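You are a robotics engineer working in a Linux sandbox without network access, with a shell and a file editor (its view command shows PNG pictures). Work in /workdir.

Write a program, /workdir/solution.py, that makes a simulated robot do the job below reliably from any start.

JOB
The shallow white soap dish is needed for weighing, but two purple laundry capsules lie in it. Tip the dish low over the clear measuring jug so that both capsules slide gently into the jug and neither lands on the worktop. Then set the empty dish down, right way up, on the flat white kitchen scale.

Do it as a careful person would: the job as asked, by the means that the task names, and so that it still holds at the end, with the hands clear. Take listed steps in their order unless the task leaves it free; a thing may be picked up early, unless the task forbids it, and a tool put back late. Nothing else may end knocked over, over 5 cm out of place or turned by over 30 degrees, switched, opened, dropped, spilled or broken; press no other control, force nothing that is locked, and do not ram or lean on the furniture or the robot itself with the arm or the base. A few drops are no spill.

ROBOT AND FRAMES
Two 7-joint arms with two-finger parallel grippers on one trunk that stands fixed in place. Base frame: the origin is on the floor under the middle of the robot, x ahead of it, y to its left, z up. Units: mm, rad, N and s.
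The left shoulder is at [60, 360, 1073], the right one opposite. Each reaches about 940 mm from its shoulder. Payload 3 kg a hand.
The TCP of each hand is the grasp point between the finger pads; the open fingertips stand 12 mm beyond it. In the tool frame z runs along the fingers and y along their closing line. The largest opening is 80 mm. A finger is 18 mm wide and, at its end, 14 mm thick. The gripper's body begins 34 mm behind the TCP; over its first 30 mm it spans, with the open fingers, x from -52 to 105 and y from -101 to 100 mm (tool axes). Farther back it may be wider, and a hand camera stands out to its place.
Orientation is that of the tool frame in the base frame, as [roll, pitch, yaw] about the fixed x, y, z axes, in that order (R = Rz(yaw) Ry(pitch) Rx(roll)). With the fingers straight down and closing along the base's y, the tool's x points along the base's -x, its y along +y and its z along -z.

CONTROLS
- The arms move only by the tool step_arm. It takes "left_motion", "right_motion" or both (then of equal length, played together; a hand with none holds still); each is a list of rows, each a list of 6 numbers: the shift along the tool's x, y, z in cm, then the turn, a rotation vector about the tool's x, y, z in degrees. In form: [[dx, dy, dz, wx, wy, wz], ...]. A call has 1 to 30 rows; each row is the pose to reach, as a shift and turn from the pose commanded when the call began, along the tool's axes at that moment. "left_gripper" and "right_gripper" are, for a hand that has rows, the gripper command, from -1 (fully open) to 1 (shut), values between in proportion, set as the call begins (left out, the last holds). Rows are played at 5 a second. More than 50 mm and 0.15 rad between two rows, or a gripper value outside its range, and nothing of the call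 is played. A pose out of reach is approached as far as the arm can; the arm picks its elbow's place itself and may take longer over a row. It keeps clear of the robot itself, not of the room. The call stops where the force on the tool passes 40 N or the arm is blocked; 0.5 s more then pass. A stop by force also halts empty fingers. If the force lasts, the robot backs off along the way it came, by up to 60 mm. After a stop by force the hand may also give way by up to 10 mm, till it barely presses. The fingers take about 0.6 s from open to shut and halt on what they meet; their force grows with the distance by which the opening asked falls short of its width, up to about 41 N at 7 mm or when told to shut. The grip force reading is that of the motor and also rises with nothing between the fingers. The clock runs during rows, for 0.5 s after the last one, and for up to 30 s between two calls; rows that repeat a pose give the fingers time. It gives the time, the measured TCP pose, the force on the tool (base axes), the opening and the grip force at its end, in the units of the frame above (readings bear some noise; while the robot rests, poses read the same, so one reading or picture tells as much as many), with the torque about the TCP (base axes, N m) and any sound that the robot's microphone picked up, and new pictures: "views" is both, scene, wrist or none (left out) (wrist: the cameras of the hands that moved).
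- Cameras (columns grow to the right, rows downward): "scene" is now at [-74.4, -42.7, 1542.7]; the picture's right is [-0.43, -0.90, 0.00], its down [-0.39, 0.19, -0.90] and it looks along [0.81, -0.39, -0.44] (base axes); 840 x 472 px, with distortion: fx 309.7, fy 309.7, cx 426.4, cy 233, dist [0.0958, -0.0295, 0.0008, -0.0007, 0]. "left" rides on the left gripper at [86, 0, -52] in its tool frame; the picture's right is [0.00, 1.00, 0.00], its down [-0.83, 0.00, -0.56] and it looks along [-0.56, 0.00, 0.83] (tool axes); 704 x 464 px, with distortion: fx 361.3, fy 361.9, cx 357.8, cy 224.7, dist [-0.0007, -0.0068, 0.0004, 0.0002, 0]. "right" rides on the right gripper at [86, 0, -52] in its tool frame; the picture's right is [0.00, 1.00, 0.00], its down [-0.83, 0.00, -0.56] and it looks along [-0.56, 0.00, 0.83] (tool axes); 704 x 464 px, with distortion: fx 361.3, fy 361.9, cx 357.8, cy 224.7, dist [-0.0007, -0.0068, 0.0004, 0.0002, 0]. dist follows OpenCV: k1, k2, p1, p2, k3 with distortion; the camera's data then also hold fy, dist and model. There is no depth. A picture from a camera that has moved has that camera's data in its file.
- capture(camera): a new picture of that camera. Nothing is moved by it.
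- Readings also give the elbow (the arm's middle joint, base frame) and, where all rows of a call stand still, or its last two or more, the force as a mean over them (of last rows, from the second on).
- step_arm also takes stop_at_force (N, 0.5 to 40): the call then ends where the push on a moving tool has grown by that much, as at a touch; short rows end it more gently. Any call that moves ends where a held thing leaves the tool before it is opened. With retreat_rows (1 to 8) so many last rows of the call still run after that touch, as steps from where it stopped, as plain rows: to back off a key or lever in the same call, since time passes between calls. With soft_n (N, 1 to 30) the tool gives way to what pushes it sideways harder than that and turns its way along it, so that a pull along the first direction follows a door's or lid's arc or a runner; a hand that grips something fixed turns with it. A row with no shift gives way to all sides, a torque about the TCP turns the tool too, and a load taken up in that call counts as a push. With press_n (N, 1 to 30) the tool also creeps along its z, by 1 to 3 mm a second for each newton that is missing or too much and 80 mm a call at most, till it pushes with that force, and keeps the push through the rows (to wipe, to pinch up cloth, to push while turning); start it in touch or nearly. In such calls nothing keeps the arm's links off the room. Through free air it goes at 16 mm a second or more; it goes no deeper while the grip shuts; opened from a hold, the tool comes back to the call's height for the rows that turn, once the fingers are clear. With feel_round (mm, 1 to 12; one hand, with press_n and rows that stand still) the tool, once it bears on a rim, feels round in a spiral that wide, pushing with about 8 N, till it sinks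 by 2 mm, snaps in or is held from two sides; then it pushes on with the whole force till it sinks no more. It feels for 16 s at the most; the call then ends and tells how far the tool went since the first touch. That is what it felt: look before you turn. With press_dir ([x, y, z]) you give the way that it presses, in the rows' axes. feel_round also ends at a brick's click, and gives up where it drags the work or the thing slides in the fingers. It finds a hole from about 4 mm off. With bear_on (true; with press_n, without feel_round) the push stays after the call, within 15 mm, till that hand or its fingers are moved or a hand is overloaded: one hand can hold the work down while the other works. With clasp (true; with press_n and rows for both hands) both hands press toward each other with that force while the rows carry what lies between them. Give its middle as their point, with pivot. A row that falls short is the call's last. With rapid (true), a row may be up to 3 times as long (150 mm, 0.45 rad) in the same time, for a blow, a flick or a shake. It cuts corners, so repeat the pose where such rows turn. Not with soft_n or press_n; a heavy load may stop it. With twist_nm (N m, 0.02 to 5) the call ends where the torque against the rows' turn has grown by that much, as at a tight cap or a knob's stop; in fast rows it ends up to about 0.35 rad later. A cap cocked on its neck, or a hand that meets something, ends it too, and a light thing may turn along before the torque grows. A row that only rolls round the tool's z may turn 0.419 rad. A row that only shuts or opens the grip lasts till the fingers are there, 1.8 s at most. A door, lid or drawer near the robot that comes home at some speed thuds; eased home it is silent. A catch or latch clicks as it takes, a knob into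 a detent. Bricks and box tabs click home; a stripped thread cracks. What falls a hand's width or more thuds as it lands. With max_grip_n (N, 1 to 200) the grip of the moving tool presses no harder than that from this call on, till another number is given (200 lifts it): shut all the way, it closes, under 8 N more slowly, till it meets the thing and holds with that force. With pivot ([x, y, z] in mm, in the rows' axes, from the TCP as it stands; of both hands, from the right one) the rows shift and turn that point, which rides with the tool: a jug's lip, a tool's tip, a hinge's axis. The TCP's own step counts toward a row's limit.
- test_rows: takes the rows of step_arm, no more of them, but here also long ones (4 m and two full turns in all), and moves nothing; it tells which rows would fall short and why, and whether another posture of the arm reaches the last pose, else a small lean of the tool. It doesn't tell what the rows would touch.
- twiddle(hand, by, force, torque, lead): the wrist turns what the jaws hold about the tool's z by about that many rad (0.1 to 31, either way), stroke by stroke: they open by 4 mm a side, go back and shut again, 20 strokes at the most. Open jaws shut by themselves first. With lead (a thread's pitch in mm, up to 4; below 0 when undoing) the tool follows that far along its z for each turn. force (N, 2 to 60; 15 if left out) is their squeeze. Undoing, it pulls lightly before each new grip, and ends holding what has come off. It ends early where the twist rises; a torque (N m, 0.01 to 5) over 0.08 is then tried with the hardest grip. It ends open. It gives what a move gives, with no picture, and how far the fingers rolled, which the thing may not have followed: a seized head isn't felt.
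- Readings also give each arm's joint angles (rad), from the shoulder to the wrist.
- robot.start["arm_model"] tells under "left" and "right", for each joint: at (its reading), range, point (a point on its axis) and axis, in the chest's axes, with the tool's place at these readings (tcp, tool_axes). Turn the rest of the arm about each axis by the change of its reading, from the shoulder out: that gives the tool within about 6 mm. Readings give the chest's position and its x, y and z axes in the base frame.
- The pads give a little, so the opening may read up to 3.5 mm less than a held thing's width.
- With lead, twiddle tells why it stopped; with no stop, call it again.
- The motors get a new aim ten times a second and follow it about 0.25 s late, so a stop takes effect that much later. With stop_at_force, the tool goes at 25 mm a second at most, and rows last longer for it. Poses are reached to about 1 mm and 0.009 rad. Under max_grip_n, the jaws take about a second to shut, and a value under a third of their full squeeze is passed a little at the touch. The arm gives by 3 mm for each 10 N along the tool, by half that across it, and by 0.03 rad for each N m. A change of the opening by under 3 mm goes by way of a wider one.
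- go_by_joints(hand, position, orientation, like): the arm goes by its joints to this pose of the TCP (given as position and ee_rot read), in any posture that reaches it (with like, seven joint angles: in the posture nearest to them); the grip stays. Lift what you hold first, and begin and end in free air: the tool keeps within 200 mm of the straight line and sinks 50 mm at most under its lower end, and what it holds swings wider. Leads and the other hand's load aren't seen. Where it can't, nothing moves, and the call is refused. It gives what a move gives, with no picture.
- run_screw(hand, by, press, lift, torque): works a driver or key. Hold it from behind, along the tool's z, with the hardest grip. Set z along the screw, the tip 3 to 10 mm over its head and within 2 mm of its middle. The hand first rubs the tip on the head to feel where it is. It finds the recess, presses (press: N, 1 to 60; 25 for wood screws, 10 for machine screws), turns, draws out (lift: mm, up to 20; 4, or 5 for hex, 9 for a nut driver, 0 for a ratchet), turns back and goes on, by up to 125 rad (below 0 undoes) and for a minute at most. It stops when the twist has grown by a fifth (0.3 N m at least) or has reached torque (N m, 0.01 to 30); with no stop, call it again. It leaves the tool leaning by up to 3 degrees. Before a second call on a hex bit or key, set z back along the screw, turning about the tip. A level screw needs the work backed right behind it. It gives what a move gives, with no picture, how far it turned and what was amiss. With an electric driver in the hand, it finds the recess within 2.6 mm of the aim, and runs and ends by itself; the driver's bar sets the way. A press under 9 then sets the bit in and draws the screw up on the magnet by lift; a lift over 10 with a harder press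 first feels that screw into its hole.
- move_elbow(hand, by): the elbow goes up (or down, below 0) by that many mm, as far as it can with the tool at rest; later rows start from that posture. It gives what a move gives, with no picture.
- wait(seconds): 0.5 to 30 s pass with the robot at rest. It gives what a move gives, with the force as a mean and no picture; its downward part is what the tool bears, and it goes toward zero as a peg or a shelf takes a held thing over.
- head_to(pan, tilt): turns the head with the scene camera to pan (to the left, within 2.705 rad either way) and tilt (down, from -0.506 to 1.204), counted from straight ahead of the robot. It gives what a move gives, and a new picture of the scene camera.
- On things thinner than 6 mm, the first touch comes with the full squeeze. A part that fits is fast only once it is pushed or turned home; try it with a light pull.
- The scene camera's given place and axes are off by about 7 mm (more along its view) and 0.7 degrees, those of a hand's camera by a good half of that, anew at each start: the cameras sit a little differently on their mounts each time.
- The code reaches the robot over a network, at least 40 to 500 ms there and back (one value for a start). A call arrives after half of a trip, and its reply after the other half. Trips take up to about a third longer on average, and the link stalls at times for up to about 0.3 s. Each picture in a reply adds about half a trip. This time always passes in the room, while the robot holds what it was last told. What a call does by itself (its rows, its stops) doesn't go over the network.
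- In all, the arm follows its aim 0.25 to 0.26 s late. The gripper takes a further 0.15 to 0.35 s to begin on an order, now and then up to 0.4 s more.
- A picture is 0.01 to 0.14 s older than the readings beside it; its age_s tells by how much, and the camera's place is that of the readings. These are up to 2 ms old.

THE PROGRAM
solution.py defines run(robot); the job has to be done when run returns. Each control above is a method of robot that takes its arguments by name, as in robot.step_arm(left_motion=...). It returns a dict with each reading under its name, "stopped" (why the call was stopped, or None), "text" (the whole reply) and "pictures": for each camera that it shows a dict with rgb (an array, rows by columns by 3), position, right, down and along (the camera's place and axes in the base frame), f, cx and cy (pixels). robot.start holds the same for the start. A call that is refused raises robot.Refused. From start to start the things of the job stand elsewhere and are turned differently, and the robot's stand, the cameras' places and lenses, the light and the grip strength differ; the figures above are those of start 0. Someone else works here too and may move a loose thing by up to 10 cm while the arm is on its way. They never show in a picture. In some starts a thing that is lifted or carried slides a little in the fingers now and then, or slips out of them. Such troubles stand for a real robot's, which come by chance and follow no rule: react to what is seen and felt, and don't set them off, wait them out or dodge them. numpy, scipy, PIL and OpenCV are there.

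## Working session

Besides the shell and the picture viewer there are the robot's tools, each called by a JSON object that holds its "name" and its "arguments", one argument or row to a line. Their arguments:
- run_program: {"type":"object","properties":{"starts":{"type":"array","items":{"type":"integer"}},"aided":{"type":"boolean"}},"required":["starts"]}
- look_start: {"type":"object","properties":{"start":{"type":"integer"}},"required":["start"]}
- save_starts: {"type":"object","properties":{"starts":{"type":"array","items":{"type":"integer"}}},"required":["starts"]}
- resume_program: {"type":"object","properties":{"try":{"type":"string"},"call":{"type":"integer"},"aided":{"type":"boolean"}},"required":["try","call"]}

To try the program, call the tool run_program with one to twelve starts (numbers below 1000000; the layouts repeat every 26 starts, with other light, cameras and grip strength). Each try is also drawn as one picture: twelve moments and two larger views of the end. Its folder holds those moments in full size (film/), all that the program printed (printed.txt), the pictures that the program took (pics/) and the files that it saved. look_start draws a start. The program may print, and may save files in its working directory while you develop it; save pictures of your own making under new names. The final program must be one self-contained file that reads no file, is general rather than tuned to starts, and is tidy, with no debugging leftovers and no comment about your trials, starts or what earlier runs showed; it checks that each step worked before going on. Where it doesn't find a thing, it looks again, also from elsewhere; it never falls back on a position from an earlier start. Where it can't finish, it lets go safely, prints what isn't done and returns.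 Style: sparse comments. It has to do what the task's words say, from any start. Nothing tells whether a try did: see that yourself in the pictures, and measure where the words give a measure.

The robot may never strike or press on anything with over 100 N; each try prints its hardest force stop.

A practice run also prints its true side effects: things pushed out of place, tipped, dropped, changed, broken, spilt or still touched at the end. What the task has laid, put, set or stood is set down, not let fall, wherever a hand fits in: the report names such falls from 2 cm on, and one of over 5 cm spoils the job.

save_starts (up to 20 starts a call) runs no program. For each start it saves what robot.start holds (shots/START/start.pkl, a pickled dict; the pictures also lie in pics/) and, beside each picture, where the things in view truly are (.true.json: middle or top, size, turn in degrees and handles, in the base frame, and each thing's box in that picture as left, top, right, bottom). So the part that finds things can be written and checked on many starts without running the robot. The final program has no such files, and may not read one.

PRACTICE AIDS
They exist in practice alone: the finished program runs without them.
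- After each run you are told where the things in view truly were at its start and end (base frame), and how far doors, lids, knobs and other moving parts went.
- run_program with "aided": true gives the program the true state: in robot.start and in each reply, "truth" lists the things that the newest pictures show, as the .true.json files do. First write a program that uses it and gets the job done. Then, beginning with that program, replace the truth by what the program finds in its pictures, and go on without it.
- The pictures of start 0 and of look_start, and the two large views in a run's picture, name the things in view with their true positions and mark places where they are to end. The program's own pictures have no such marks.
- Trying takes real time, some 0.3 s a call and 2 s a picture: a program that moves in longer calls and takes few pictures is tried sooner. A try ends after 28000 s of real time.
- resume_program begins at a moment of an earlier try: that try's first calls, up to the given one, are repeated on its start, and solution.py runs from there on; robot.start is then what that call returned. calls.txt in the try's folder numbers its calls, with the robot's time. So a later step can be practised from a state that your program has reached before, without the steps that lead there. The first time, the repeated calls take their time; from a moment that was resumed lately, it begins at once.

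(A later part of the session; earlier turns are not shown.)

```bash
cd /workdir && cat src/e_job.py
```

```text
from d_arm import *
# ---------------------------------------------------------------- the job

APPROACH = shift(-22, 0, 66)
CARRY_HEIGHT = JUG_Z + 32
PINCH = 12
LIP_SETBACK = 27
RIM_CLEARANCE = 10
DISH_SEEN, HELD_SEEN, SCALE_SEEN, JUG_SEEN = 2.0, 1.2, 0.3, 0.3


def wall_grip(side, lean):
    """The tool in the dish's frame, pinching the long wall at -x and leaning along it."""
    return shift(-42.5, -6 * side, 21.5) @ rot(Y, -18) @ rot(X, side * lean) @ rot(Z, -90 * side) @ DOWN


def alike(dish, reference):
    """The dish's pose, or the same turned by half a turn, whichever is nearer the reference."""
    return min(dish, dish @ rot(Z, 180), key=lambda T: gap(T, reference)[1])


def note(*a):
    pass


class Job:
    def __init__(self, robot):
        self.robot = robot
        self.arms = [Arm(robot, hand) for hand in HANDS]
        self.arm = self.watcher = None
        self.dish = self.scale = self.jug = self.level = None
        self.grip = None
        self.holding = self.poured = self.placed = False

    # -- planning

    def clearance(self, points):
        """How far points are from the worktop, the scale and the jug."""
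        jug = points - self.jug
        local = carry(np.linalg.inv(self.scale), points)
        scale = np.max([SCALE_FRONT - local[..., 0], local[..., 0] - SCALE_BACK,
                        np.abs(local[..., 1]) - SCALE_Y, local[..., 2]], 0)
        radius = np.hypot(jug[..., 0], jug[..., 1])
        beside = np.minimum(radius - JUG_RIM - 16, np.maximum(radius - JUG_HANDLE, 4))
        return np.min([points[..., 2] - self.level, scale, np.maximum(beside, jug[..., 2] - JUG_Z)], 0)

    def rate(self, paths, joints=None):
        """How well the arm can follow each path (-inf: not at all), and its joints on the way."""
        arm, paths = self.arm, np.array(paths)
        angles, places, miss = arm.rehearse(paths, arm.joints if joints is None else joints)
        slack = np.minimum(angles - arm.low, arm.high - angles)
        slack[..., 3] = np.minimum(slack[..., 3], (angles[..., 3] - 0.45) / 2.5)
        slack = slack.min((1, 2))
        hand, links = carry(paths, HAND_BODY), places[:, :, 3:]
        clear = np.minimum(self.clearance(hand).min((1, 2)), self.clearance(links).min((1, 2)) - 75)
        # Only the room between the robot and its work is known to be free of walls.
        known = np.vstack([[a.shoulder for a in self.arms], jug_hull(self.jug), dish_hull(self.dish),
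                           carry(self.scale, grid([SCALE_FRONT, SCALE_BACK], [-SCALE_Y, SCALE_Y], [0]))])
        sides = ConvexHull(known[:, :2]).equations
        beyond = np.maximum((places[:, -1, 4:, :2] @ sides[:, :2].T + sides[:, 2]).max((1, 2)) + 70, 0)
        crowded = np.maximum(330 - np.linalg.norm(links - self.watcher.tool[:3, 3], axis=-1).min((1, 2)), 0)
        travel = np.abs(np.diff(angles, axis=1)).sum((1, 2))
        value = 4 * np.minimum(slack, 0.25) + np.minimum(clear, 12) / 12 - (beyond + crowded) / 200 - 0.05 * travel
        return np.where((miss < 0.01) & (slack > 0.02) & (clear > 3), value, -np.inf), angles

    def tipped(self, grip, azimuth, tilt, height=RIM_CLEARANCE):
        """The tool's pose with the dish's lip over the jug and all of dish and hand above its rim."""
        dish = rot(Z, azimuth) @ shift(-LIP_SETBACK, 0, 0) @ rot(Y, tilt) @ shift(-DISH_X, 0, -DISH_Z)
        lowest = min(dish_hull(dish)[:, 2].min(), carry(dish @ grip, HAND_BODY)[:, 2].min())
        return shift(*self.jug + Z * (JUG_Z + height - lowest)) @ dish @ grip

    def aloft(self, dish):
        """The dish level, at the height where it clears the jug."""
        return shift(*dish[:2, 3], self.level + CARRY_HEIGHT) @ rot(Z, heading(np.cross(dish[:3, 1], Z)))

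    def plan_pour(self, grip, tool, joints):
        """The best way to point the dish for pouring: value, azimuth, and tool and joints over the jug."""
        azimuths = np.arange(0, 360, 15)
        paths = [list(line(tool, self.tipped(grip, a, 0, CARRY_HEIGHT - JUG_Z), 12))
                 + [self.tipped(grip, a, tilt) for tilt in range(12, 85, 12)] for a in azimuths]
        values, angles = self.rate(paths, joints)
        best = values.argmax()
        return values[best], azimuths[best], paths[best][11], angles[best, 11]

    def plan_place(self, grip, tool, joints):
        """The best way to turn the dish on the scale: its value and yaw there."""
        yaws = np.arange(0, 360, 15)
        paths = []
        for yaw in yaws:
            dish = self.scale @ rot(Z, yaw)
            above = self.aloft(dish) @ grip
            paths.append([*line(tool, above, 12), *line(above, dish @ grip, 4)])
        values = self.rate(paths, joints)[0] + 0.15 * (yaws % 90 == 0)
        return values.max(), yaws[values.argmax()]

    def plan_grasp(self):
        """Choose the wall, the grip and the way round that also suit what comes after the grasp."""
        options = []
        for flip, side, lean, long_way in itertools.product((0, 180), (-1, 1), (10, 20, 28), (False, True)):
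            dish, grip = self.dish @ rot(Z, flip), wall_grip(side, lean)
            above, ready = self.aloft(dish @ APPROACH) @ grip, dish @ APPROACH @ grip
            path = [*line(self.arm.tool, above, 24, long_way), *line(above, ready, 2), *line(ready, dish @ grip, 2),
                    *line(dish @ grip, self.aloft(dish) @ grip, 3)]
            options.append((dish, grip, path))
        values, angles = self.rate([path for _, _, path in options])
        for i in np.flatnonzero(np.isfinite(values)):
            grip, tool, joints = options[i][1], options[i][2][-1], angles[i, -1]
            if not self.poured:
                value, _, tool, joints = self.plan_pour(grip, tool, joints)
                values[i] += value
            values[i] += max(self.plan_place(grip, tool, joints)[0], -5)
        if not np.isfinite(values.max()):
            raise Setback('the arm cannot reach the dish and go on with it')
        note('grasp', values.argmax(), values.round(2))
        self.dish, self.grip, path = options[values.argmax()]
        return path[:24]

    # -- looking

    def first_look(self):
        """Find the things roughly, choose the working hand and set the other to watch."""
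        pictures = self.robot.start['pictures']
        views = [arm.view(pictures[arm.hand]) for arm in self.arms] + [View(pictures['scene'])]
        spot = find_capsules(views)
        for azimuth in -40, 0, 40, -75, 75:
            if spot is not None:
                break
            views = [View(self.robot.head_to(pan=math.radians(azimuth), tilt=0.55)['pictures']['scene'])]
            for arm in self.arms:
                arm.play([shift(*arm.tool[:3, 3]) @ rot(Z, azimuth) @ DOWN])
                views.append(arm.look())
            spot = find_capsules(views)
        if spot is None:
            raise Setback('the capsules are nowhere to be seen')
        self.level = spot[2] - 20
        self.dish = find_dish(views, spot - 20 * Z, 25, 0)[0]
        self.scale = find_scale(views, spot, 400)[0]
        self.jug = find_jug(views, spot - 20 * Z, 400)[0]
        self.arm, self.watcher = sorted(self.arms, key=lambda arm: np.linalg.norm(arm.shoulder - spot))
        post = self.watcher.shoulder * (1, 0.55, 0) + (230, 0, self.level + 440)
        self.watcher.play([aim(post, (2 * self.jug + self.scale[:3, 3]) / 3 + 60 * Z)], 45, 0.13)
        note('first', self.dish, self.scale, self.jug)

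    def vantages(self, target, distance=400):
        """Take the working hand to one viewpoint on the target after another, and yield the views."""
        arm = self.arm
        for turn in 0, -30, 30:
            azimuth = heading(target - arm.shoulder) + turn
            goals = [aim(target - distance * (rot(Z, azimuth) @ rot(Y, pitch))[:3, 0], target) for pitch in (68, 58, 48, 38)]
            paths = [line(arm.tool, goal, 16, long_way) for goal in goals for long_way in (False, True)]
            values = self.rate(paths)[0] - 0.15 * np.arange(len(paths))
            if np.isfinite(values.max()):
                arm.play(paths[values.argmax()], 45, 0.13)
            yield [arm.look(), self.watcher.look()]

    def see_dish(self, views, reach, rise=0):
        """Refit the dish near where it was; False if it is not seen."""
        dish, quality = find_dish(views, self.dish[:3, 3], reach, rise)
        note('dish', dish, quality)
        if quality > DISH_SEEN:
            self.dish = alike(dish, self.dish)
        return quality > DISH_SEEN

    def survey(self):
        """Look at all three things from near by."""
        for views in self.vantages(0.4 * self.dish[:3, 3] + 0.6 * self.jug + 50 * Z):
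            if not self.see_dish(views[:1], 130, 9):
                continue
            self.level = self.dish[2, 3]
            centre = self.dish[:3, 3]
            self.scale, scale_quality = find_scale(views, centre + SCALE_Z * Z, 400)
            self.jug, jug_quality = find_jug(views, centre, 400)
            self.jug_watched, q = find_jug(views[1:], self.jug, 12)
            note('survey', self.scale, scale_quality, self.jug, jug_quality, self.jug_watched, q)
            if scale_quality > SCALE_SEEN and jug_quality > JUG_SEEN:
                return
        raise Setback('the dish, the jug and the scale are not all to be seen')

    def check_grip(self):
        """Look how the dish sits in the fingers now; returns that view."""
        arm = self.arm
        if arm.opening < 1.5:
            raise Setback('the dish has slipped out of the fingers')
        view = arm.look()
        slides = offset(grid(np.arange(-16, 17, 2), [0], np.arange(-8, 11, 2), [0], np.arange(-24, 25, 2), [0]))
        held = np.linalg.inv(self.grip)
        dish, quality = follow_dish(view, arm.tool @ held, arm.tool @ slides @ held)
        note('held', dish, quality, np.linalg.inv(self.grip) @ np.linalg.inv(arm.tool @ held) @ dish @ self.grip)
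        if quality > HELD_SEEN:
            self.grip = np.linalg.inv(dish) @ arm.tool
        return view

    def in_hand(self):
        return self.arm.tool @ np.linalg.inv(self.grip)

    def loaded(self, view, dish):
        area = purple_area(view, view.region(dish_hull(dish)), dish[:3, 3] + DISH_Z * Z)
        note('purple', area)
        return area > 150

    # -- the steps

    def pick_up(self):
        arm = self.arm
        arm.move(self.plan_grasp(), 45, 0.13, opening=PINCH)
        for close in False, True:
            planned = self.dish
            if not self.see_dish([arm.look()], 110) or gap(planned, self.dish)[0] > 25 or gap(planned, self.dish)[1] > 0.2:
                raise Setback('the dish is no longer where it was')
            arm.move([self.dish @ APPROACH @ self.grip], 20)
        self.level = self.jug[2] = self.dish[2, 3]
        self.scale[2, 3] = self.level + SCALE_Z
        goal = self.dish @ self.grip
        if arm.play([goal], 10, stop_at_force=6):
            note('touch', arm.tool[2, 3] - goal[2, 3])
            if arm.tool[2, 3] > goal[2, 3] + 5:
                raise Setback('the fingers met something on their way to the dish')
            arm.play([raised(arm.tool, 1.5)])
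        arm.set_opening(0)
        if not 1.5 < arm.opening < 7:
            raise Setback('the fingers did not close on the wall of the dish')
        self.holding = True
        arm.move([raised(arm.tool, CARRY_HEIGHT)], 20)

    def pour(self):
        arm = self.arm
        self.check_grip()
        value, azimuth = self.plan_pour(self.grip, arm.tool, arm.joints)[:2]
        note('pour', value, azimuth)
        if not np.isfinite(value):
            raise Setback('the arm cannot tip the dish over the jug')
        arm.move([self.tipped(self.grip, azimuth, 0, CARRY_HEIGHT - JUG_Z)], 20, 0.1)
        for tilt, height in (24, 25), (48, RIM_CLEARANCE):
            self.check_grip()
            note('watch', *find_jug([self.watcher.look()], self.jug_watched, 120))
            arm.move([self.tipped(self.grip, azimuth, tilt, height)], 10, 0.07)
        self.check_grip()
        note('watch', *find_jug([self.watcher.look()], self.jug_watched, 120))
        tilt = 48
        for goal in 72, 80, 88, 96, 104:
            arm.move([self.tipped(self.grip, azimuth, t) for t in range(tilt, goal + 1, 4)], 10, 0.024)
            tilt = goal
            self.robot.wait(seconds=0.5)
            self.poured = not self.loaded(self.check_grip(), self.in_hand())
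            if self.poured:
                break
        arm.move([self.tipped(self.grip, azimuth, t, CARRY_HEIGHT - JUG_Z) for t in range(tilt - 8, -1, -8)], 20, 0.14)
        if not self.poured:
            raise Setback('a capsule stays in the dish')

    def set_down(self, dish):
        arm = self.arm
        if not arm.play([raised(dish @ self.grip, -7)], 4, stop_at_force=3):
            raise Setback('the dish met nothing to stand on')
        note('down', self.in_hand(), dish)
        if arm.opening < 1.5 or self.in_hand()[2, 3] > dish[2, 3] + 8:
            raise Setback('the dish did not come down as it should')
        self.dish = self.in_hand()
        arm.set_opening(PINCH)
        self.holding = False
        arm.move([self.dish @ APPROACH @ self.grip], 15)

    def place(self):
        arm = self.arm
        value, yaw = self.plan_place(self.grip, arm.tool, arm.joints)
        note('place', value, yaw)
        if not np.isfinite(value):
            raise Setback('the arm cannot reach the scale')
        arm.move([self.aloft(self.scale @ rot(Z, yaw)) @ self.grip], 25, 0.1)
        for height in 35, 15:
            views = [self.check_grip(), self.watcher.look()]
            for view in views:
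                view.hide(dish_hull(self.in_hand()))
            note('scale', *find_scale(views, self.scale[:3, 3], 120))
            arm.move([raised(self.scale @ rot(Z, yaw), height) @ self.grip], 20)
        self.set_down(self.scale @ rot(Z, yaw))
        self.see_dish([arm.look()], 30)
        arm.move([self.aloft(self.dish @ APPROACH) @ self.grip], 30, opening=80)
        self.see_dish([arm.look()], 30)
        for views in self.vantages(self.jug + 60 * Z):
            break


def run(robot):
    job = Job(robot)
    job.first_look()
    job.survey()
    job.pick_up()
    job.pour()
    job.place()
```

```bash
cd /workdir && ls dev runs && cat dev/build.py dev/shim.py dev/lib.py dev/t_plan.py dev/t_held.py dev/x_depth.py
```

```text
dev:
base.py
build.py
cal1.py
ex1.py
ex2.py
ex3.py
ex4.py
ex5.py
fing.py
kin.py
lib.py
mont.py
ortho.py
pad1.py
room.py
shim.py
study.py
study2.py
studylib.py
t_cal.py
t_creep.py
t_dims.py
t_held.py
t_ortho.py
t_plan.py
t_plan0.py
t_pur.py
t_start.py
x_depth.py

runs:
002_start1
004_start1
005_start1
006_start1
007_start5
008_start3
009_start107
009_start133
009_start29
009_start3
009_start55
009_start81
010_start0
010_start2
011_start107
011_start2
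011_start3
import sys,re,glob
src=''
for f in sorted(glob.glob('/workdir/src/*.py')):
    t=open(f).read(); t=re.sub(r'^from [a-e]_\w+ import \*\n','\n\n',t); src+=t
if len(sys.argv)>1 and sys.argv[1]=='dev':
    src+=open('/workdir/dev/shim.py').read()
    for extra in sys.argv[2:]: src+=open(extra).read()
else:
    src=re.sub(r'def note\(\*a\):\n    pass\n\n\n','',src); src=re.sub(r'^ *note\(.*\n','',src,flags=re.M)
open('/workdir/solution.py','w').write(src)


import pickle, traceback, time
LOG = []; TRUE = {}; FH = []
def fmt(a):
    if isinstance(a, np.ndarray) and a.shape == (4, 4):
        return '<%.1f %.1f %.1f|%.1f %.1f %.1f>' % (*a[:3, 3], *Rotation.from_matrix(a[:3, :3]).as_euler('xyz', True))
    if isinstance(a, np.ndarray): return np.array2string(a, precision=1 if a.size < 4 else 2, suppress_small=True, max_line_width=400)
    if isinstance(a, (float, np.floating)): return '%.2f' % a
    return str(a)
def note(*a):
    LOG.append(('note', a)); FH[0].write(' '.join(fmt(x) for x in a) + '\n'); FH[0].flush()
class Spy:
    def __init__(s, robot):
        s.robot = robot; s.start = robot.start; LOG.append(('start', {}, robot.start)); s.tell('start', robot.start); s.n = 0
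    def tell(s, name, r):
        tr = r.get('truth') or []
        if isinstance(tr, dict): tr = tr['things']
        t = ' '.join('%s%s/%s/%s' % (x['name'][:4], x.get('centre', x.get('top')), x.get('yaw'), x.get('tilt')) for x in tr if x['name'] in ('soap dish', 'laundry capsule', 'measuring jug', 'kitchen scale pan')).replace('.0', '').replace(', ', ' ')
        if t and r.get('pictures'): FH[0].write('      T %s %s\n' % (name, t))
    def __getattr__(s, name):
        f = getattr(s.robot, name)
        def g(**k):
            r = f(**k); s.n += 1; LOG.append((name, k, r))
            heard = [l for l in r['text'].split('\n') if 'heard' in l]
            if name == 'step_arm':
                h = 'left' if 'left_motion' in k else 'right'
                FH[0].write('    #%d t%.1f %s n%d p%s q%s w%.1f F%s %s %s\n' % (s.n, r['t'], h, len(k[h + '_motion']), r[h + '_position'], np.round(r[h + '_joint angles'], 2).tolist(), r[h + '_grip_width'], r[h + '_force'], r['stopped'] or '', heard or ''))
            elif heard: FH[0].write('    #%d %s\n' % (s.n, heard))
            s.tell('#%d %s' % (s.n, k.get('camera')), r)
            return r
        return g
_run = run
def run(robot):
    FH.append(open('log.txt', 'w'))
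    try: _run(Spy(robot))
    except Exception: FH[0].write(traceback.format_exc()); print(traceback.format_exc()[-300:])
    finally:
        FH[0].close(); pickle.dump(LOG, open('log.pkl', 'wb'))
import sys,pickle,json,time,glob,os
sys.path[:0]=['/workdir/src','/workdir/dev']
from c_things import *
np.set_printoptions(precision=2,suppress=True,linewidth=200)
def tool_of(r,h): return pose(Rotation.from_euler('xyz',r[h+'_ee_rot']).as_matrix(),r[h+'_position'])
def load(s): return pickle.load(open(f'/workdir/shots/{s}/start.pkl','rb'))
def truth(s):
    T={}
    for c in ['scene','right','left']:
        for t in json.load(open(f'/workdir/shots/{s}/pics/000_{c}.true.json'))['things']: T.setdefault(t['name'],t)
    return T
def x6(T): return np.r_[T[:3,3],np.degrees(Rotation.from_matrix(T[:3,:3]).as_rotvec())]
def mont(ims,cols,out='/workdir/pics/a.png'):
    ims=list(ims)
    while len(ims)%cols: ims.append(ims[0]*0)
    cv2.imwrite(out,np.vstack([np.hstack(ims[i:i+cols]) for i in range(0,len(ims),cols)]))
def bgr(v): return (v.rgb-6).clip(0,255).astype('u1')[...,::-1].copy()
def dots(im,v,P,col=(0,0,255),k=1,o=(0,0),r=1):
    u,w=v.project(P)
    for a,b in zip(u.ravel(),w.ravel()):
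        if abs(a)<2000 and abs(b)<2000: cv2.circle(im,(int(((a-o[0]+.5)*k-.5)*16),int(((b-o[1]+.5)*k-.5)*16)),int(r*16),col,-1,cv2.LINE_AA,4)
def hand_view(pic,M,tool,w):
    v=View(pic,M)
    for sd in (-1,1): v.hide(carry(tool,(FINGER+Y*w/2)*(1,sd,1)))
    return v
def start_views(st):
    out={}
    for h in HANDS:
        M,q=calibrate(st['pictures'][h],tool_of(st,h),st[h+'_grip_width']); out[h]=hand_view(st['pictures'][h],M,tool_of(st,h),st[h+'_grip_width'])
    out['scene']=View(st['pictures']['scene']); return out
def jug_true(T):
    j=T['measuring jug']; p=np.array(j['centre'])-10*rot(Z,j['yaw'])[:3,0]; p[2]=910; return p
def things(r):
    tr=r.get('truth') or []
    if isinstance(tr,dict): tr=tr['things']
    return {t['name']:t for t in tr}
def runlog(d): return pickle.load(open(f'/workdir/runs/{d}/log.pkl','rb'))
def replay(d):
    """yields (index, note args, latest views by camera, tools, truth)"""
    L=runlog(d); st=L[0][2]; M={h:calibrate(st['pictures'][h],tool_of(st,h),st[h+'_grip_width'])[0] for h in HANDS}
    last=st; V={}; tr={}
    for i,e in enumerate(L):
        if e[0]=='note': yield i,e[1],dict(V),last,dict(tr); continue
        n,k,r=e
        if 'left_position' in r: last=r
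        if n=='capture' and k['camera'] in HANDS:
            h=k['camera']; V[h]=hand_view(r['pictures'][h],M[h],tool_of(last,h),last[h+'_grip_width']); V['last']=h
        tr.update(things(r))
def rimdots(im,v,T,col=(0,0,255)):
    dots(im,v,carry(T,rounded(DISH_X,DISH_Y,DISH_CORNER,20,DISH_Z*Z)[0]),col); dots(im,v,carry(T,rounded(DISH_X-RIM_BAND,DISH_Y-RIM_BAND,DISH_CORNER-RIM_BAND,20,DISH_Z*Z)[0]),(0,255,0))
from lib import *
import e_job
from e_job import *
class R: pass
def fake(s):
    st=load(s); T=truth(s); r=R(); r.start=st; job=Job(r)
    D=T['soap dish']; job.level=910; job.dish=shift(*D['centre'][:2],910)@rot(Z,D['yaw']-90); job.jug=jug_true(T); job.scale=shift(*T['kitchen scale pan']['top'])@rot(Z,D['yaw']-90)
    job.arm,job.watcher=sorted(job.arms,key=lambda a:np.linalg.norm(a.shoulder-job.dish[:3,3]))
    def play(arm,path,*a,**k):
        P=[];last=arm.tool
        for T in path:
            d,an=gap(last,T); P.extend(line(last,T,max(1,math.ceil(max(d/40,an/0.12))))); last=T
        q,pl,miss=arm.rehearse(np.array([P]),arm.joints); arm.joints=q[0,-1]; arm.tool=last; arm.trace+=list(zip(P,pl[0])); arm.miss=max(arm.miss,miss[0]); arm.qs+=list(q[0])
    for a in job.arms:
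        a.play=lambda *x,a=a,**k: play(a,*x,**k); a.look=lambda:None; a.trace=[]; a.miss=0; a.qs=[]
    return job
if __name__=='__main__':
  for s in map(int,sys.argv[1:]):
    t=time.time(); job=fake(s); arm=job.arm; w=job.watcher
    post = w.shoulder * (1, 0.55, 0) + (230, 0, job.level + 440)
    w.play([aim(post, (2 * job.jug + job.scale[:3, 3]) / 3 + 60 * Z)])
    next(job.vantages(0.4*job.dish[:3,3]+0.6*job.jug+50*Z)); pitch=np.degrees(np.arcsin(-(arm.tool@CAMERA)[2,2]))
    got=[]; e_job.note=lambda *a:got.append(a)
    arm.play(job.plan_grasp()); arm.play([job.dish@APPROACH@job.grip,job.dish@job.grip,job.aloft(job.dish)@job.grip])
    v,az=job.plan_pour(job.grip,arm.tool,arm.joints)[:2]
    arm.play([job.tipped(job.grip,az,0,32)]+[job.tipped(job.grip,az,t) for t in range(12,85,12)]); qp=arm.joints; arm.play([job.tipped(job.grip,az,t,32) for t in range(72,-1,-12)])
    v2,yaw=job.plan_place(job.grip,arm.tool,arm.joints)
    d=job.scale@rot(Z,yaw); arm.play([job.aloft(d)@job.grip,d@job.grip])
    i=got[0][1]; Q=np.array(arm.qs)
    print(s,arm.hand[0],'pitch %.0f'%pitch,'flip%d side%d lean%d way%d'%(i//12,i//6%2,i//2%3,i%2),'%.2f'%got[0][2].max(),'n',np.isfinite(got[0][2]).sum(),'pour %.2f'%v,az,'place %.2f'%v2,yaw,'miss %.3f %.3f'%(arm.miss,w.miss),'slack %.2f q4 %.2f'%(np.minimum(Q-arm.low,arm.high-Q).min(),Q[:,3].min()),flush=True)
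from lib import *
ims=[]
for d in sys.argv[1:]:
  for i,a,V,last,tr in replay(d):
    if a[0]=='held':
        v=V[V['last']]; im=((bgr(v)/255)**0.7*255).astype('u1'); rimdots(im,v,a[1]); im[v.open==0]//=2; ims.append(cv2.resize(im[60:,330:] if carry(np.linalg.inv(v.pose),a[1][None,:3,3])[0,0]>0 else im[60:,:374],None,fx=1.6,fy=1.6,interpolation=cv2.INTER_CUBIC))
mont(ims[:6],3)


def _run(robot):
    job = Job(robot); job.first_look(); job.survey(); arm = job.arm
    def T(r=None):
        r = r or LOG[-1][2]
        tr = r['truth']; tr = tr['things'] if isinstance(tr, dict) else tr
        return {t['name']: t for t in tr}
    arm.move(job.plan_grasp(), 45, 0.13, opening=12)
    job.see_dish([arm.look()], 110)
    side = -1 if (job.grip @ CAMERA)[1, 3] < 0 else 1
    arm.move([job.dish @ APPROACH @ job.grip], 20); job.see_dish([arm.look()], 110)
    for lean, roll, y in ((20, 18, 6), (0, 18, 0), (10, 12, 0), (10, 18, 0)):
        g = shift(-42.5, -y * side, 21.5) @ rot(Y, -roll) @ rot(X, side * lean) @ rot(Z, -90 * side) @ DOWN
        arm.play([job.dish @ shift(-7, 0, 21) @ g], 20, opening=12)
        arm.play([job.dish @ shift(3.2, 0, -10) @ g], 2, stop_at_force=3)
        r = robot.wait(seconds=0.5); note('touch', lean, roll, arm.tool[2, 3] - 910, r[arm.hand + '_force'], r[arm.hand + '_ft_torque'], T()['soap dish']['centre'])
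        arm.play([raised(arm.tool, 1)] * 4, opening=5)
        arm.play([arm.tool @ shift(0, 0, 8)], 1, stop_at_force=3)
        r = robot.wait(seconds=0.5); note('touch5', lean, roll, arm.tool[2, 3] - 910, r[arm.hand + '_force'], r[arm.hand + '_ft_torque'], T()['soap dish']['centre'], arm.opening)
        if (lean, roll) != (10, 18): arm.play([raised(arm.tool, 2)] * 4, opening=12); arm.play([job.dish @ shift(-7, 0, 21) @ g], 20)
    arm.set_opening(0)
    def tell():
        r = LOG[-1][2]; d = T(r).get('soap dish')
        if d: note('in', r['t'], carry(np.linalg.inv(arm.tool), np.array([d['centre']]))[0], d['yaw'], d['tilt'], arm.opening, r[arm.hand + '_grasp_force'])
    tell()
    base = raised(arm.tool, 100)
    if arm.play([base], 20): return
    tell()
    for k in range(24):
        if arm.play([shift(0, 0, 60 * (k % 2 == 0)) @ base], 10): return
        tell()
```

View /workdir/start0/pics/000_scene.png

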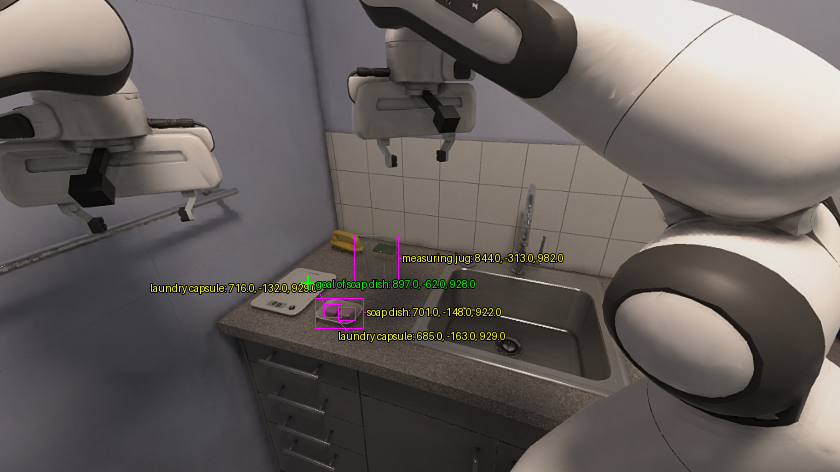

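```bash
cd /workdir && cat runs/009_start29/log.txt | cut -c1-260 | head -120; ls runs/009_start29 runs/009_start29/pics
```

```text
runs/009_start29:
calls.txt
film
film.png
pics
printed.txt
solution.py

runs/009_start29/pics:
000_left.json
000_left.png
000_right.json
000_right.png
000_scene.json
000_scene.png
002_right.json
002_right.png
008_right.json
008_right.png
011_left.json
011_left.png
013_right.json
013_right.png
014_right.json
014_right.png
016_right.json
016_right.png
017_right.json
017_right.png
018_right.json
018_right.png
020_left.json
020_left.png
024_right.json
024_right.png
028_right.json
028_right.pngcat: runs/009_start29/log.txt: No such file or directory
```

```bash
cd /workdir && ls runs/010_start0 runs/010_start2 runs/011_start2; cat runs/010_start2/log.txt | cut -c1-240 | head -120
```

```text
runs/010_start0:
calls.txt
film
film.png
log.pkl
log.txt
pics
printed.txt
solution.py

runs/010_start2:
calls.txt
film
film.png
log.pkl
log.txt
pics
printed.txt
solution.py

runs/011_start2:
calls.txt
film
film.png
log.pkl
log.txt
pics
printed.txt
solution.py
      T start soap[535 170 922]/90/0 meas[694 144 982]/93/0 laun[535 148 929]/90/0 laun[535 192 929]/90/0 kitc[613 370 928]/-90/None
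    #1 t4.7 right n8 p[356.3, -124.4, 1332.3] q[0.68, -0.74, -0.03, 2.18, 0.05, 1.32, -0.17] w79.9 F[-0.2, -0.4, 0.5]  
first <532.4 170.1 907.3|0.0 0.0 0.1> <612.3 371.7 924.9|0.0 0.0 -0.9> [692.5 132.4 908.8]
    #2 t8.7 left n17 p[556.4, 173.7, 1259.6] q[0.24, 0.08, 0.13, 1.45, -0.01, 1.83, 0.01] w80.1 F[0.6, 0.1, -0.6]  
      T #3 left soap[535 170 922]/90/0 meas[694 144 982]/93/0 laun[535 148 929]/90/0 laun[535 192 929]/90/0 kitc[613 370 928]/-90/None
      T #4 right soap[535 170 922]/90/0 meas[694 144 982]/93/0 laun[535 148 929]/90/0 laun[535 192 929]/90/0 kitc[613 370 928]/-90/None
dish <532.7 171.1 908.6|0.0 0.0 -179.6> 4.34
survey <613.8 373.4 922.8|0.0 0.0 -0.0> 0.98 [696.  129.3 908.6] 0.61 [695.  126.5 908.6] 0.58
grasp 6 [4.29 -inf -inf -inf -inf -inf 4.34 -inf 4.26 -inf 3.86 -inf -inf -inf -inf -inf -inf -inf -inf -inf -inf -inf -inf -inf]
    #5 t17.2 left n25 p[468.1, 164.0, 1107.6] q[0.39, -0.41, 0.14, 2.46, -0.31, 0.93, -0.84] w12.6 F[0.4, 0.7, -0.7]  
      T #6 left soap[535 170 922]/90/0 meas[694 144 982]/93/0 laun[535 148 929]/90/0 laun[535 192 929]/90/0 kitc[613 370 928]/-90/None
dish <535.4 172.4 911.0|0.0 0.0 0.0> 4.03
    #7 t19.8 left n7 p[470.8, 167.7, 997.4] q[0.33, -0.25, 0.17, 2.61, -0.45, 0.64, -0.7] w12.6 F[-0.7, -0.2, 0.2]  
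      T #8 left soap[535 170 922]/90/0 meas[694 144 982]/93/0 laun[535 148 929]/90/0 laun[535 192 929]/90/0 kitc[613 370 928]/-90/None
dish <535.3 172.2 911.1|0.0 0.0 -0.1> 3.02
    #9 t21.3 left n2 p[471.4, 166.4, 998.5] q[0.33, -0.25, 0.17, 2.6, -0.45, 0.65, -0.71] w12.6 F[-0.5, 0.4, -0.4]  
    #10 t24.9 left n8 p[491.7, 166.7, 933.3] q[0.27, -0.04, 0.18, 2.57, -0.64, 0.49, -0.54] w12.6 F[-1.2, -0.7, 0.3]  
    #11 t26.9 left n6 p[491.7, 166.6, 933.5] q[0.27, -0.04, 0.18, 2.57, -0.64, 0.49, -0.54] w3.6 F[0.7, -0.4, 0.4]  
    #12 t29.5 left n10 p[492.5, 166.3, 1110.6] q[0.35, -0.35, 0.14, 2.4, -0.32, 0.92, -0.87] w3.6 F[0.1, -0.8, -1.8]  
      T #13 left soap[535 170 1098]/90/1 meas[694 144 982]/93/0 laun[535 148 1105]/90/1 laun[536 192 1105]/90/1 kitc[613 370 928]/-90/None
held <537.1 171.0 1086.4|-0.0 0.3 0.1> 1.86 <-1.9 1.4 2.8|0.3 -0.1 0.1>
pour 0.99 270
    #14 t34.0 left n17 p[691.2, 244.6, 1112.0] q[0.42, 0.15, -0.32, 1.85, 0.42, 0.97, -3.21] w3.6 F[0.1, -0.1, -2.6]  
      T #15 left soap[695 201 1100]/0/1 meas[694 144 982]/93/0 laun[673 201 1107]/1/1 laun[718 202 1107]/1/1 kitc[613 370 928]/-90/None
held <696.5 199.3 1087.5|-0.1 -0.3 -90.3> 2.62 <0.7 0.2 1.0|-0.3 -0.4 0.3>
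      T #16 right soap[695 201 1100]/0/1 meas[694 144 982]/93/0 laun[673 201 1107]/1/1 laun[718 202 1107]/1/1 kitc[613 370 928]/-90/None
watch [694.1 125.4 908.6] 0.58
    #17 t36.9 left n8 p[691.2, 238.1, 1137.4] q[0.53, 0.17, -0.34, 1.73, -0.09, 1.09, -2.91] w3.6 F[0.1, -1.2, -2.6]  
      T #18 left soap[694 204 1109]/0/25 meas[694 144 982]/93/0 laun[676 190 1110]/-4/25 laun[717 200 1115]/1/25 kitc[613 370 928]/-90/None
held <693.6 205.7 1093.7|0.8 22.7 -89.6> 2.28 <-4.3 0.6 2.7|-1.0 0.8 -0.7>
      T #19 right soap[694 204 1109]/0/25 meas[694 144 982]/93/0 laun[676 190 1110]/-4/25 laun[717 200 1115]/1/25 kitc[613 370 928]/-90/None
watch [695.1 126.2 908.6] 0.57
    #20 t39.9 left n8 p[694.1, 214.2, 1147.1] q[0.66, 0.31, -0.33, 1.55, -0.48, 1.35, -2.73] w3.6 F[-0.7, 0.7, -1.1]  
      T #21 left soap[697 196 1107]/0/50 meas[694 144 982]/93/0 laun[679 182 1102]/-3/50 laun[721 190 1110]/1/50 kitc[613 370 928]/-90/None
held <699.2 203.9 1096.4|0.6 48.3 -89.3> 2.12 <3.3 -1.4 -1.7|0.2 0.2 -0.3>
      T #22 right soap[697 196 1107]/0/50 meas[694 144 982]/93/0 laun[679 182 1102]/-3/50 laun[721 190 1110]/1/50 kitc[613 370 928]/-90/None
watch [690.1 123.3 908.6] 0.54
    #23 t45.1 left n20 p[691.6, 181.8, 1150.2] q[0.83, 0.48, -0.4, 1.39, -0.74, 1.59, -2.69] w3.4 F[-0.6, 0.3, -2.6]  ['heard: thud']
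      T #25 left soap[694 185 1103]/1/74 meas[695 143 982]/93/0 laun[681 168 1086]/-8/92 laun[676 133 923]/15/180 kitc[613 370 928]/-90/None
held <695.7 198.0 1095.4|-5.7 70.2 -94.8> 1.60 <-0.2 -0.8 7.8|-1.9 -1.7 0.8>
purple 912.81
    #26 t49.2 left n9 p[689.3, 162.7, 1157.3] q[0.89, 0.55, -0.41, 1.35, -0.86, 1.68, -2.67] w3.4 F[0.6, 0.6, -1.2]  
      T #28 left soap[693 174 1111]/0/83 meas[695 143 982]/93/0 laun[681 160 1091]/-8/102 laun[676 133 923]/15/180 kitc[613 370 928]/-90/None
held <694.8 187.4 1107.5|-0.5 79.9 -90.5> 1.67 <-0.3 -1.1 -1.1|-0.3 0.1 0.2>
purple 933.42
    #29 t53.0 left n8 p[690.8, 150.4, 1154.7] q[0.92, 0.64, -0.43, 1.29, -0.94, 1.74, -2.7] w3.4 F[0.0, -0.6, -1.7]  ['heard: thud']
      T #31 left soap[694 168 1110]/0/92 meas[695 142 982]/93/0 laun[717 127 935]/-29/150 laun[685 147 923]/33/180 kitc[613 370 928]/-90/None
held <695.2 182.1 1108.9|-27.0 88.0 -116.0> 1.44 <0.1 0.0 0.0|0.2 -1.1 0.3>
purple 0.00
    #32 t57.9 left n13 p[690.0, 245.0, 1121.4] q[0.44, 0.13, -0.32, 1.86, 0.33, 0.93, -3.14] w3.3 F[-0.2, 0.0, -1.3]  
place 1.90 0
    #33 t60.5 left n17 p[625.1, 311.0, 1120.9] q[0.39, -0.14, -0.3, 2.21, -0.08, 0.73, -2.1] w0.0 F[-0.3, -0.1, -0.2] stopped in row 10 (left hand): the held thing left the tool; the commanded pose is now the measured one ['heard: thud']
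Traceback (most recent call last):
  File "solution.py", line 818, in run
    try: _run(Spy(robot))
         ~~~~^^^^^^^^^^^^
  File "solution.py", line 782, in run
    job.place()
    ~~~~~~~~~^^
  File "solution.py", line 761, in place
    arm.move([self.aloft(self.scale @ rot(Z, yaw)) @ self.grip], 25, 0.1)
    ~~~~~~~~^^^^^^^^^^^^^^^^^^^^^^^^^^^^^^^^^^^^^^^^^^^^^^^^^^^^^^^^^^^^^
  File "solution.py", line 460, in move
    raise Setback(stopped or 'the %s arm fell short of its aim' % self.hand)
<run_path>.Setback: stopped in row 10 (left hand): the held thing left the tool; the commanded pose is now the measured one
```

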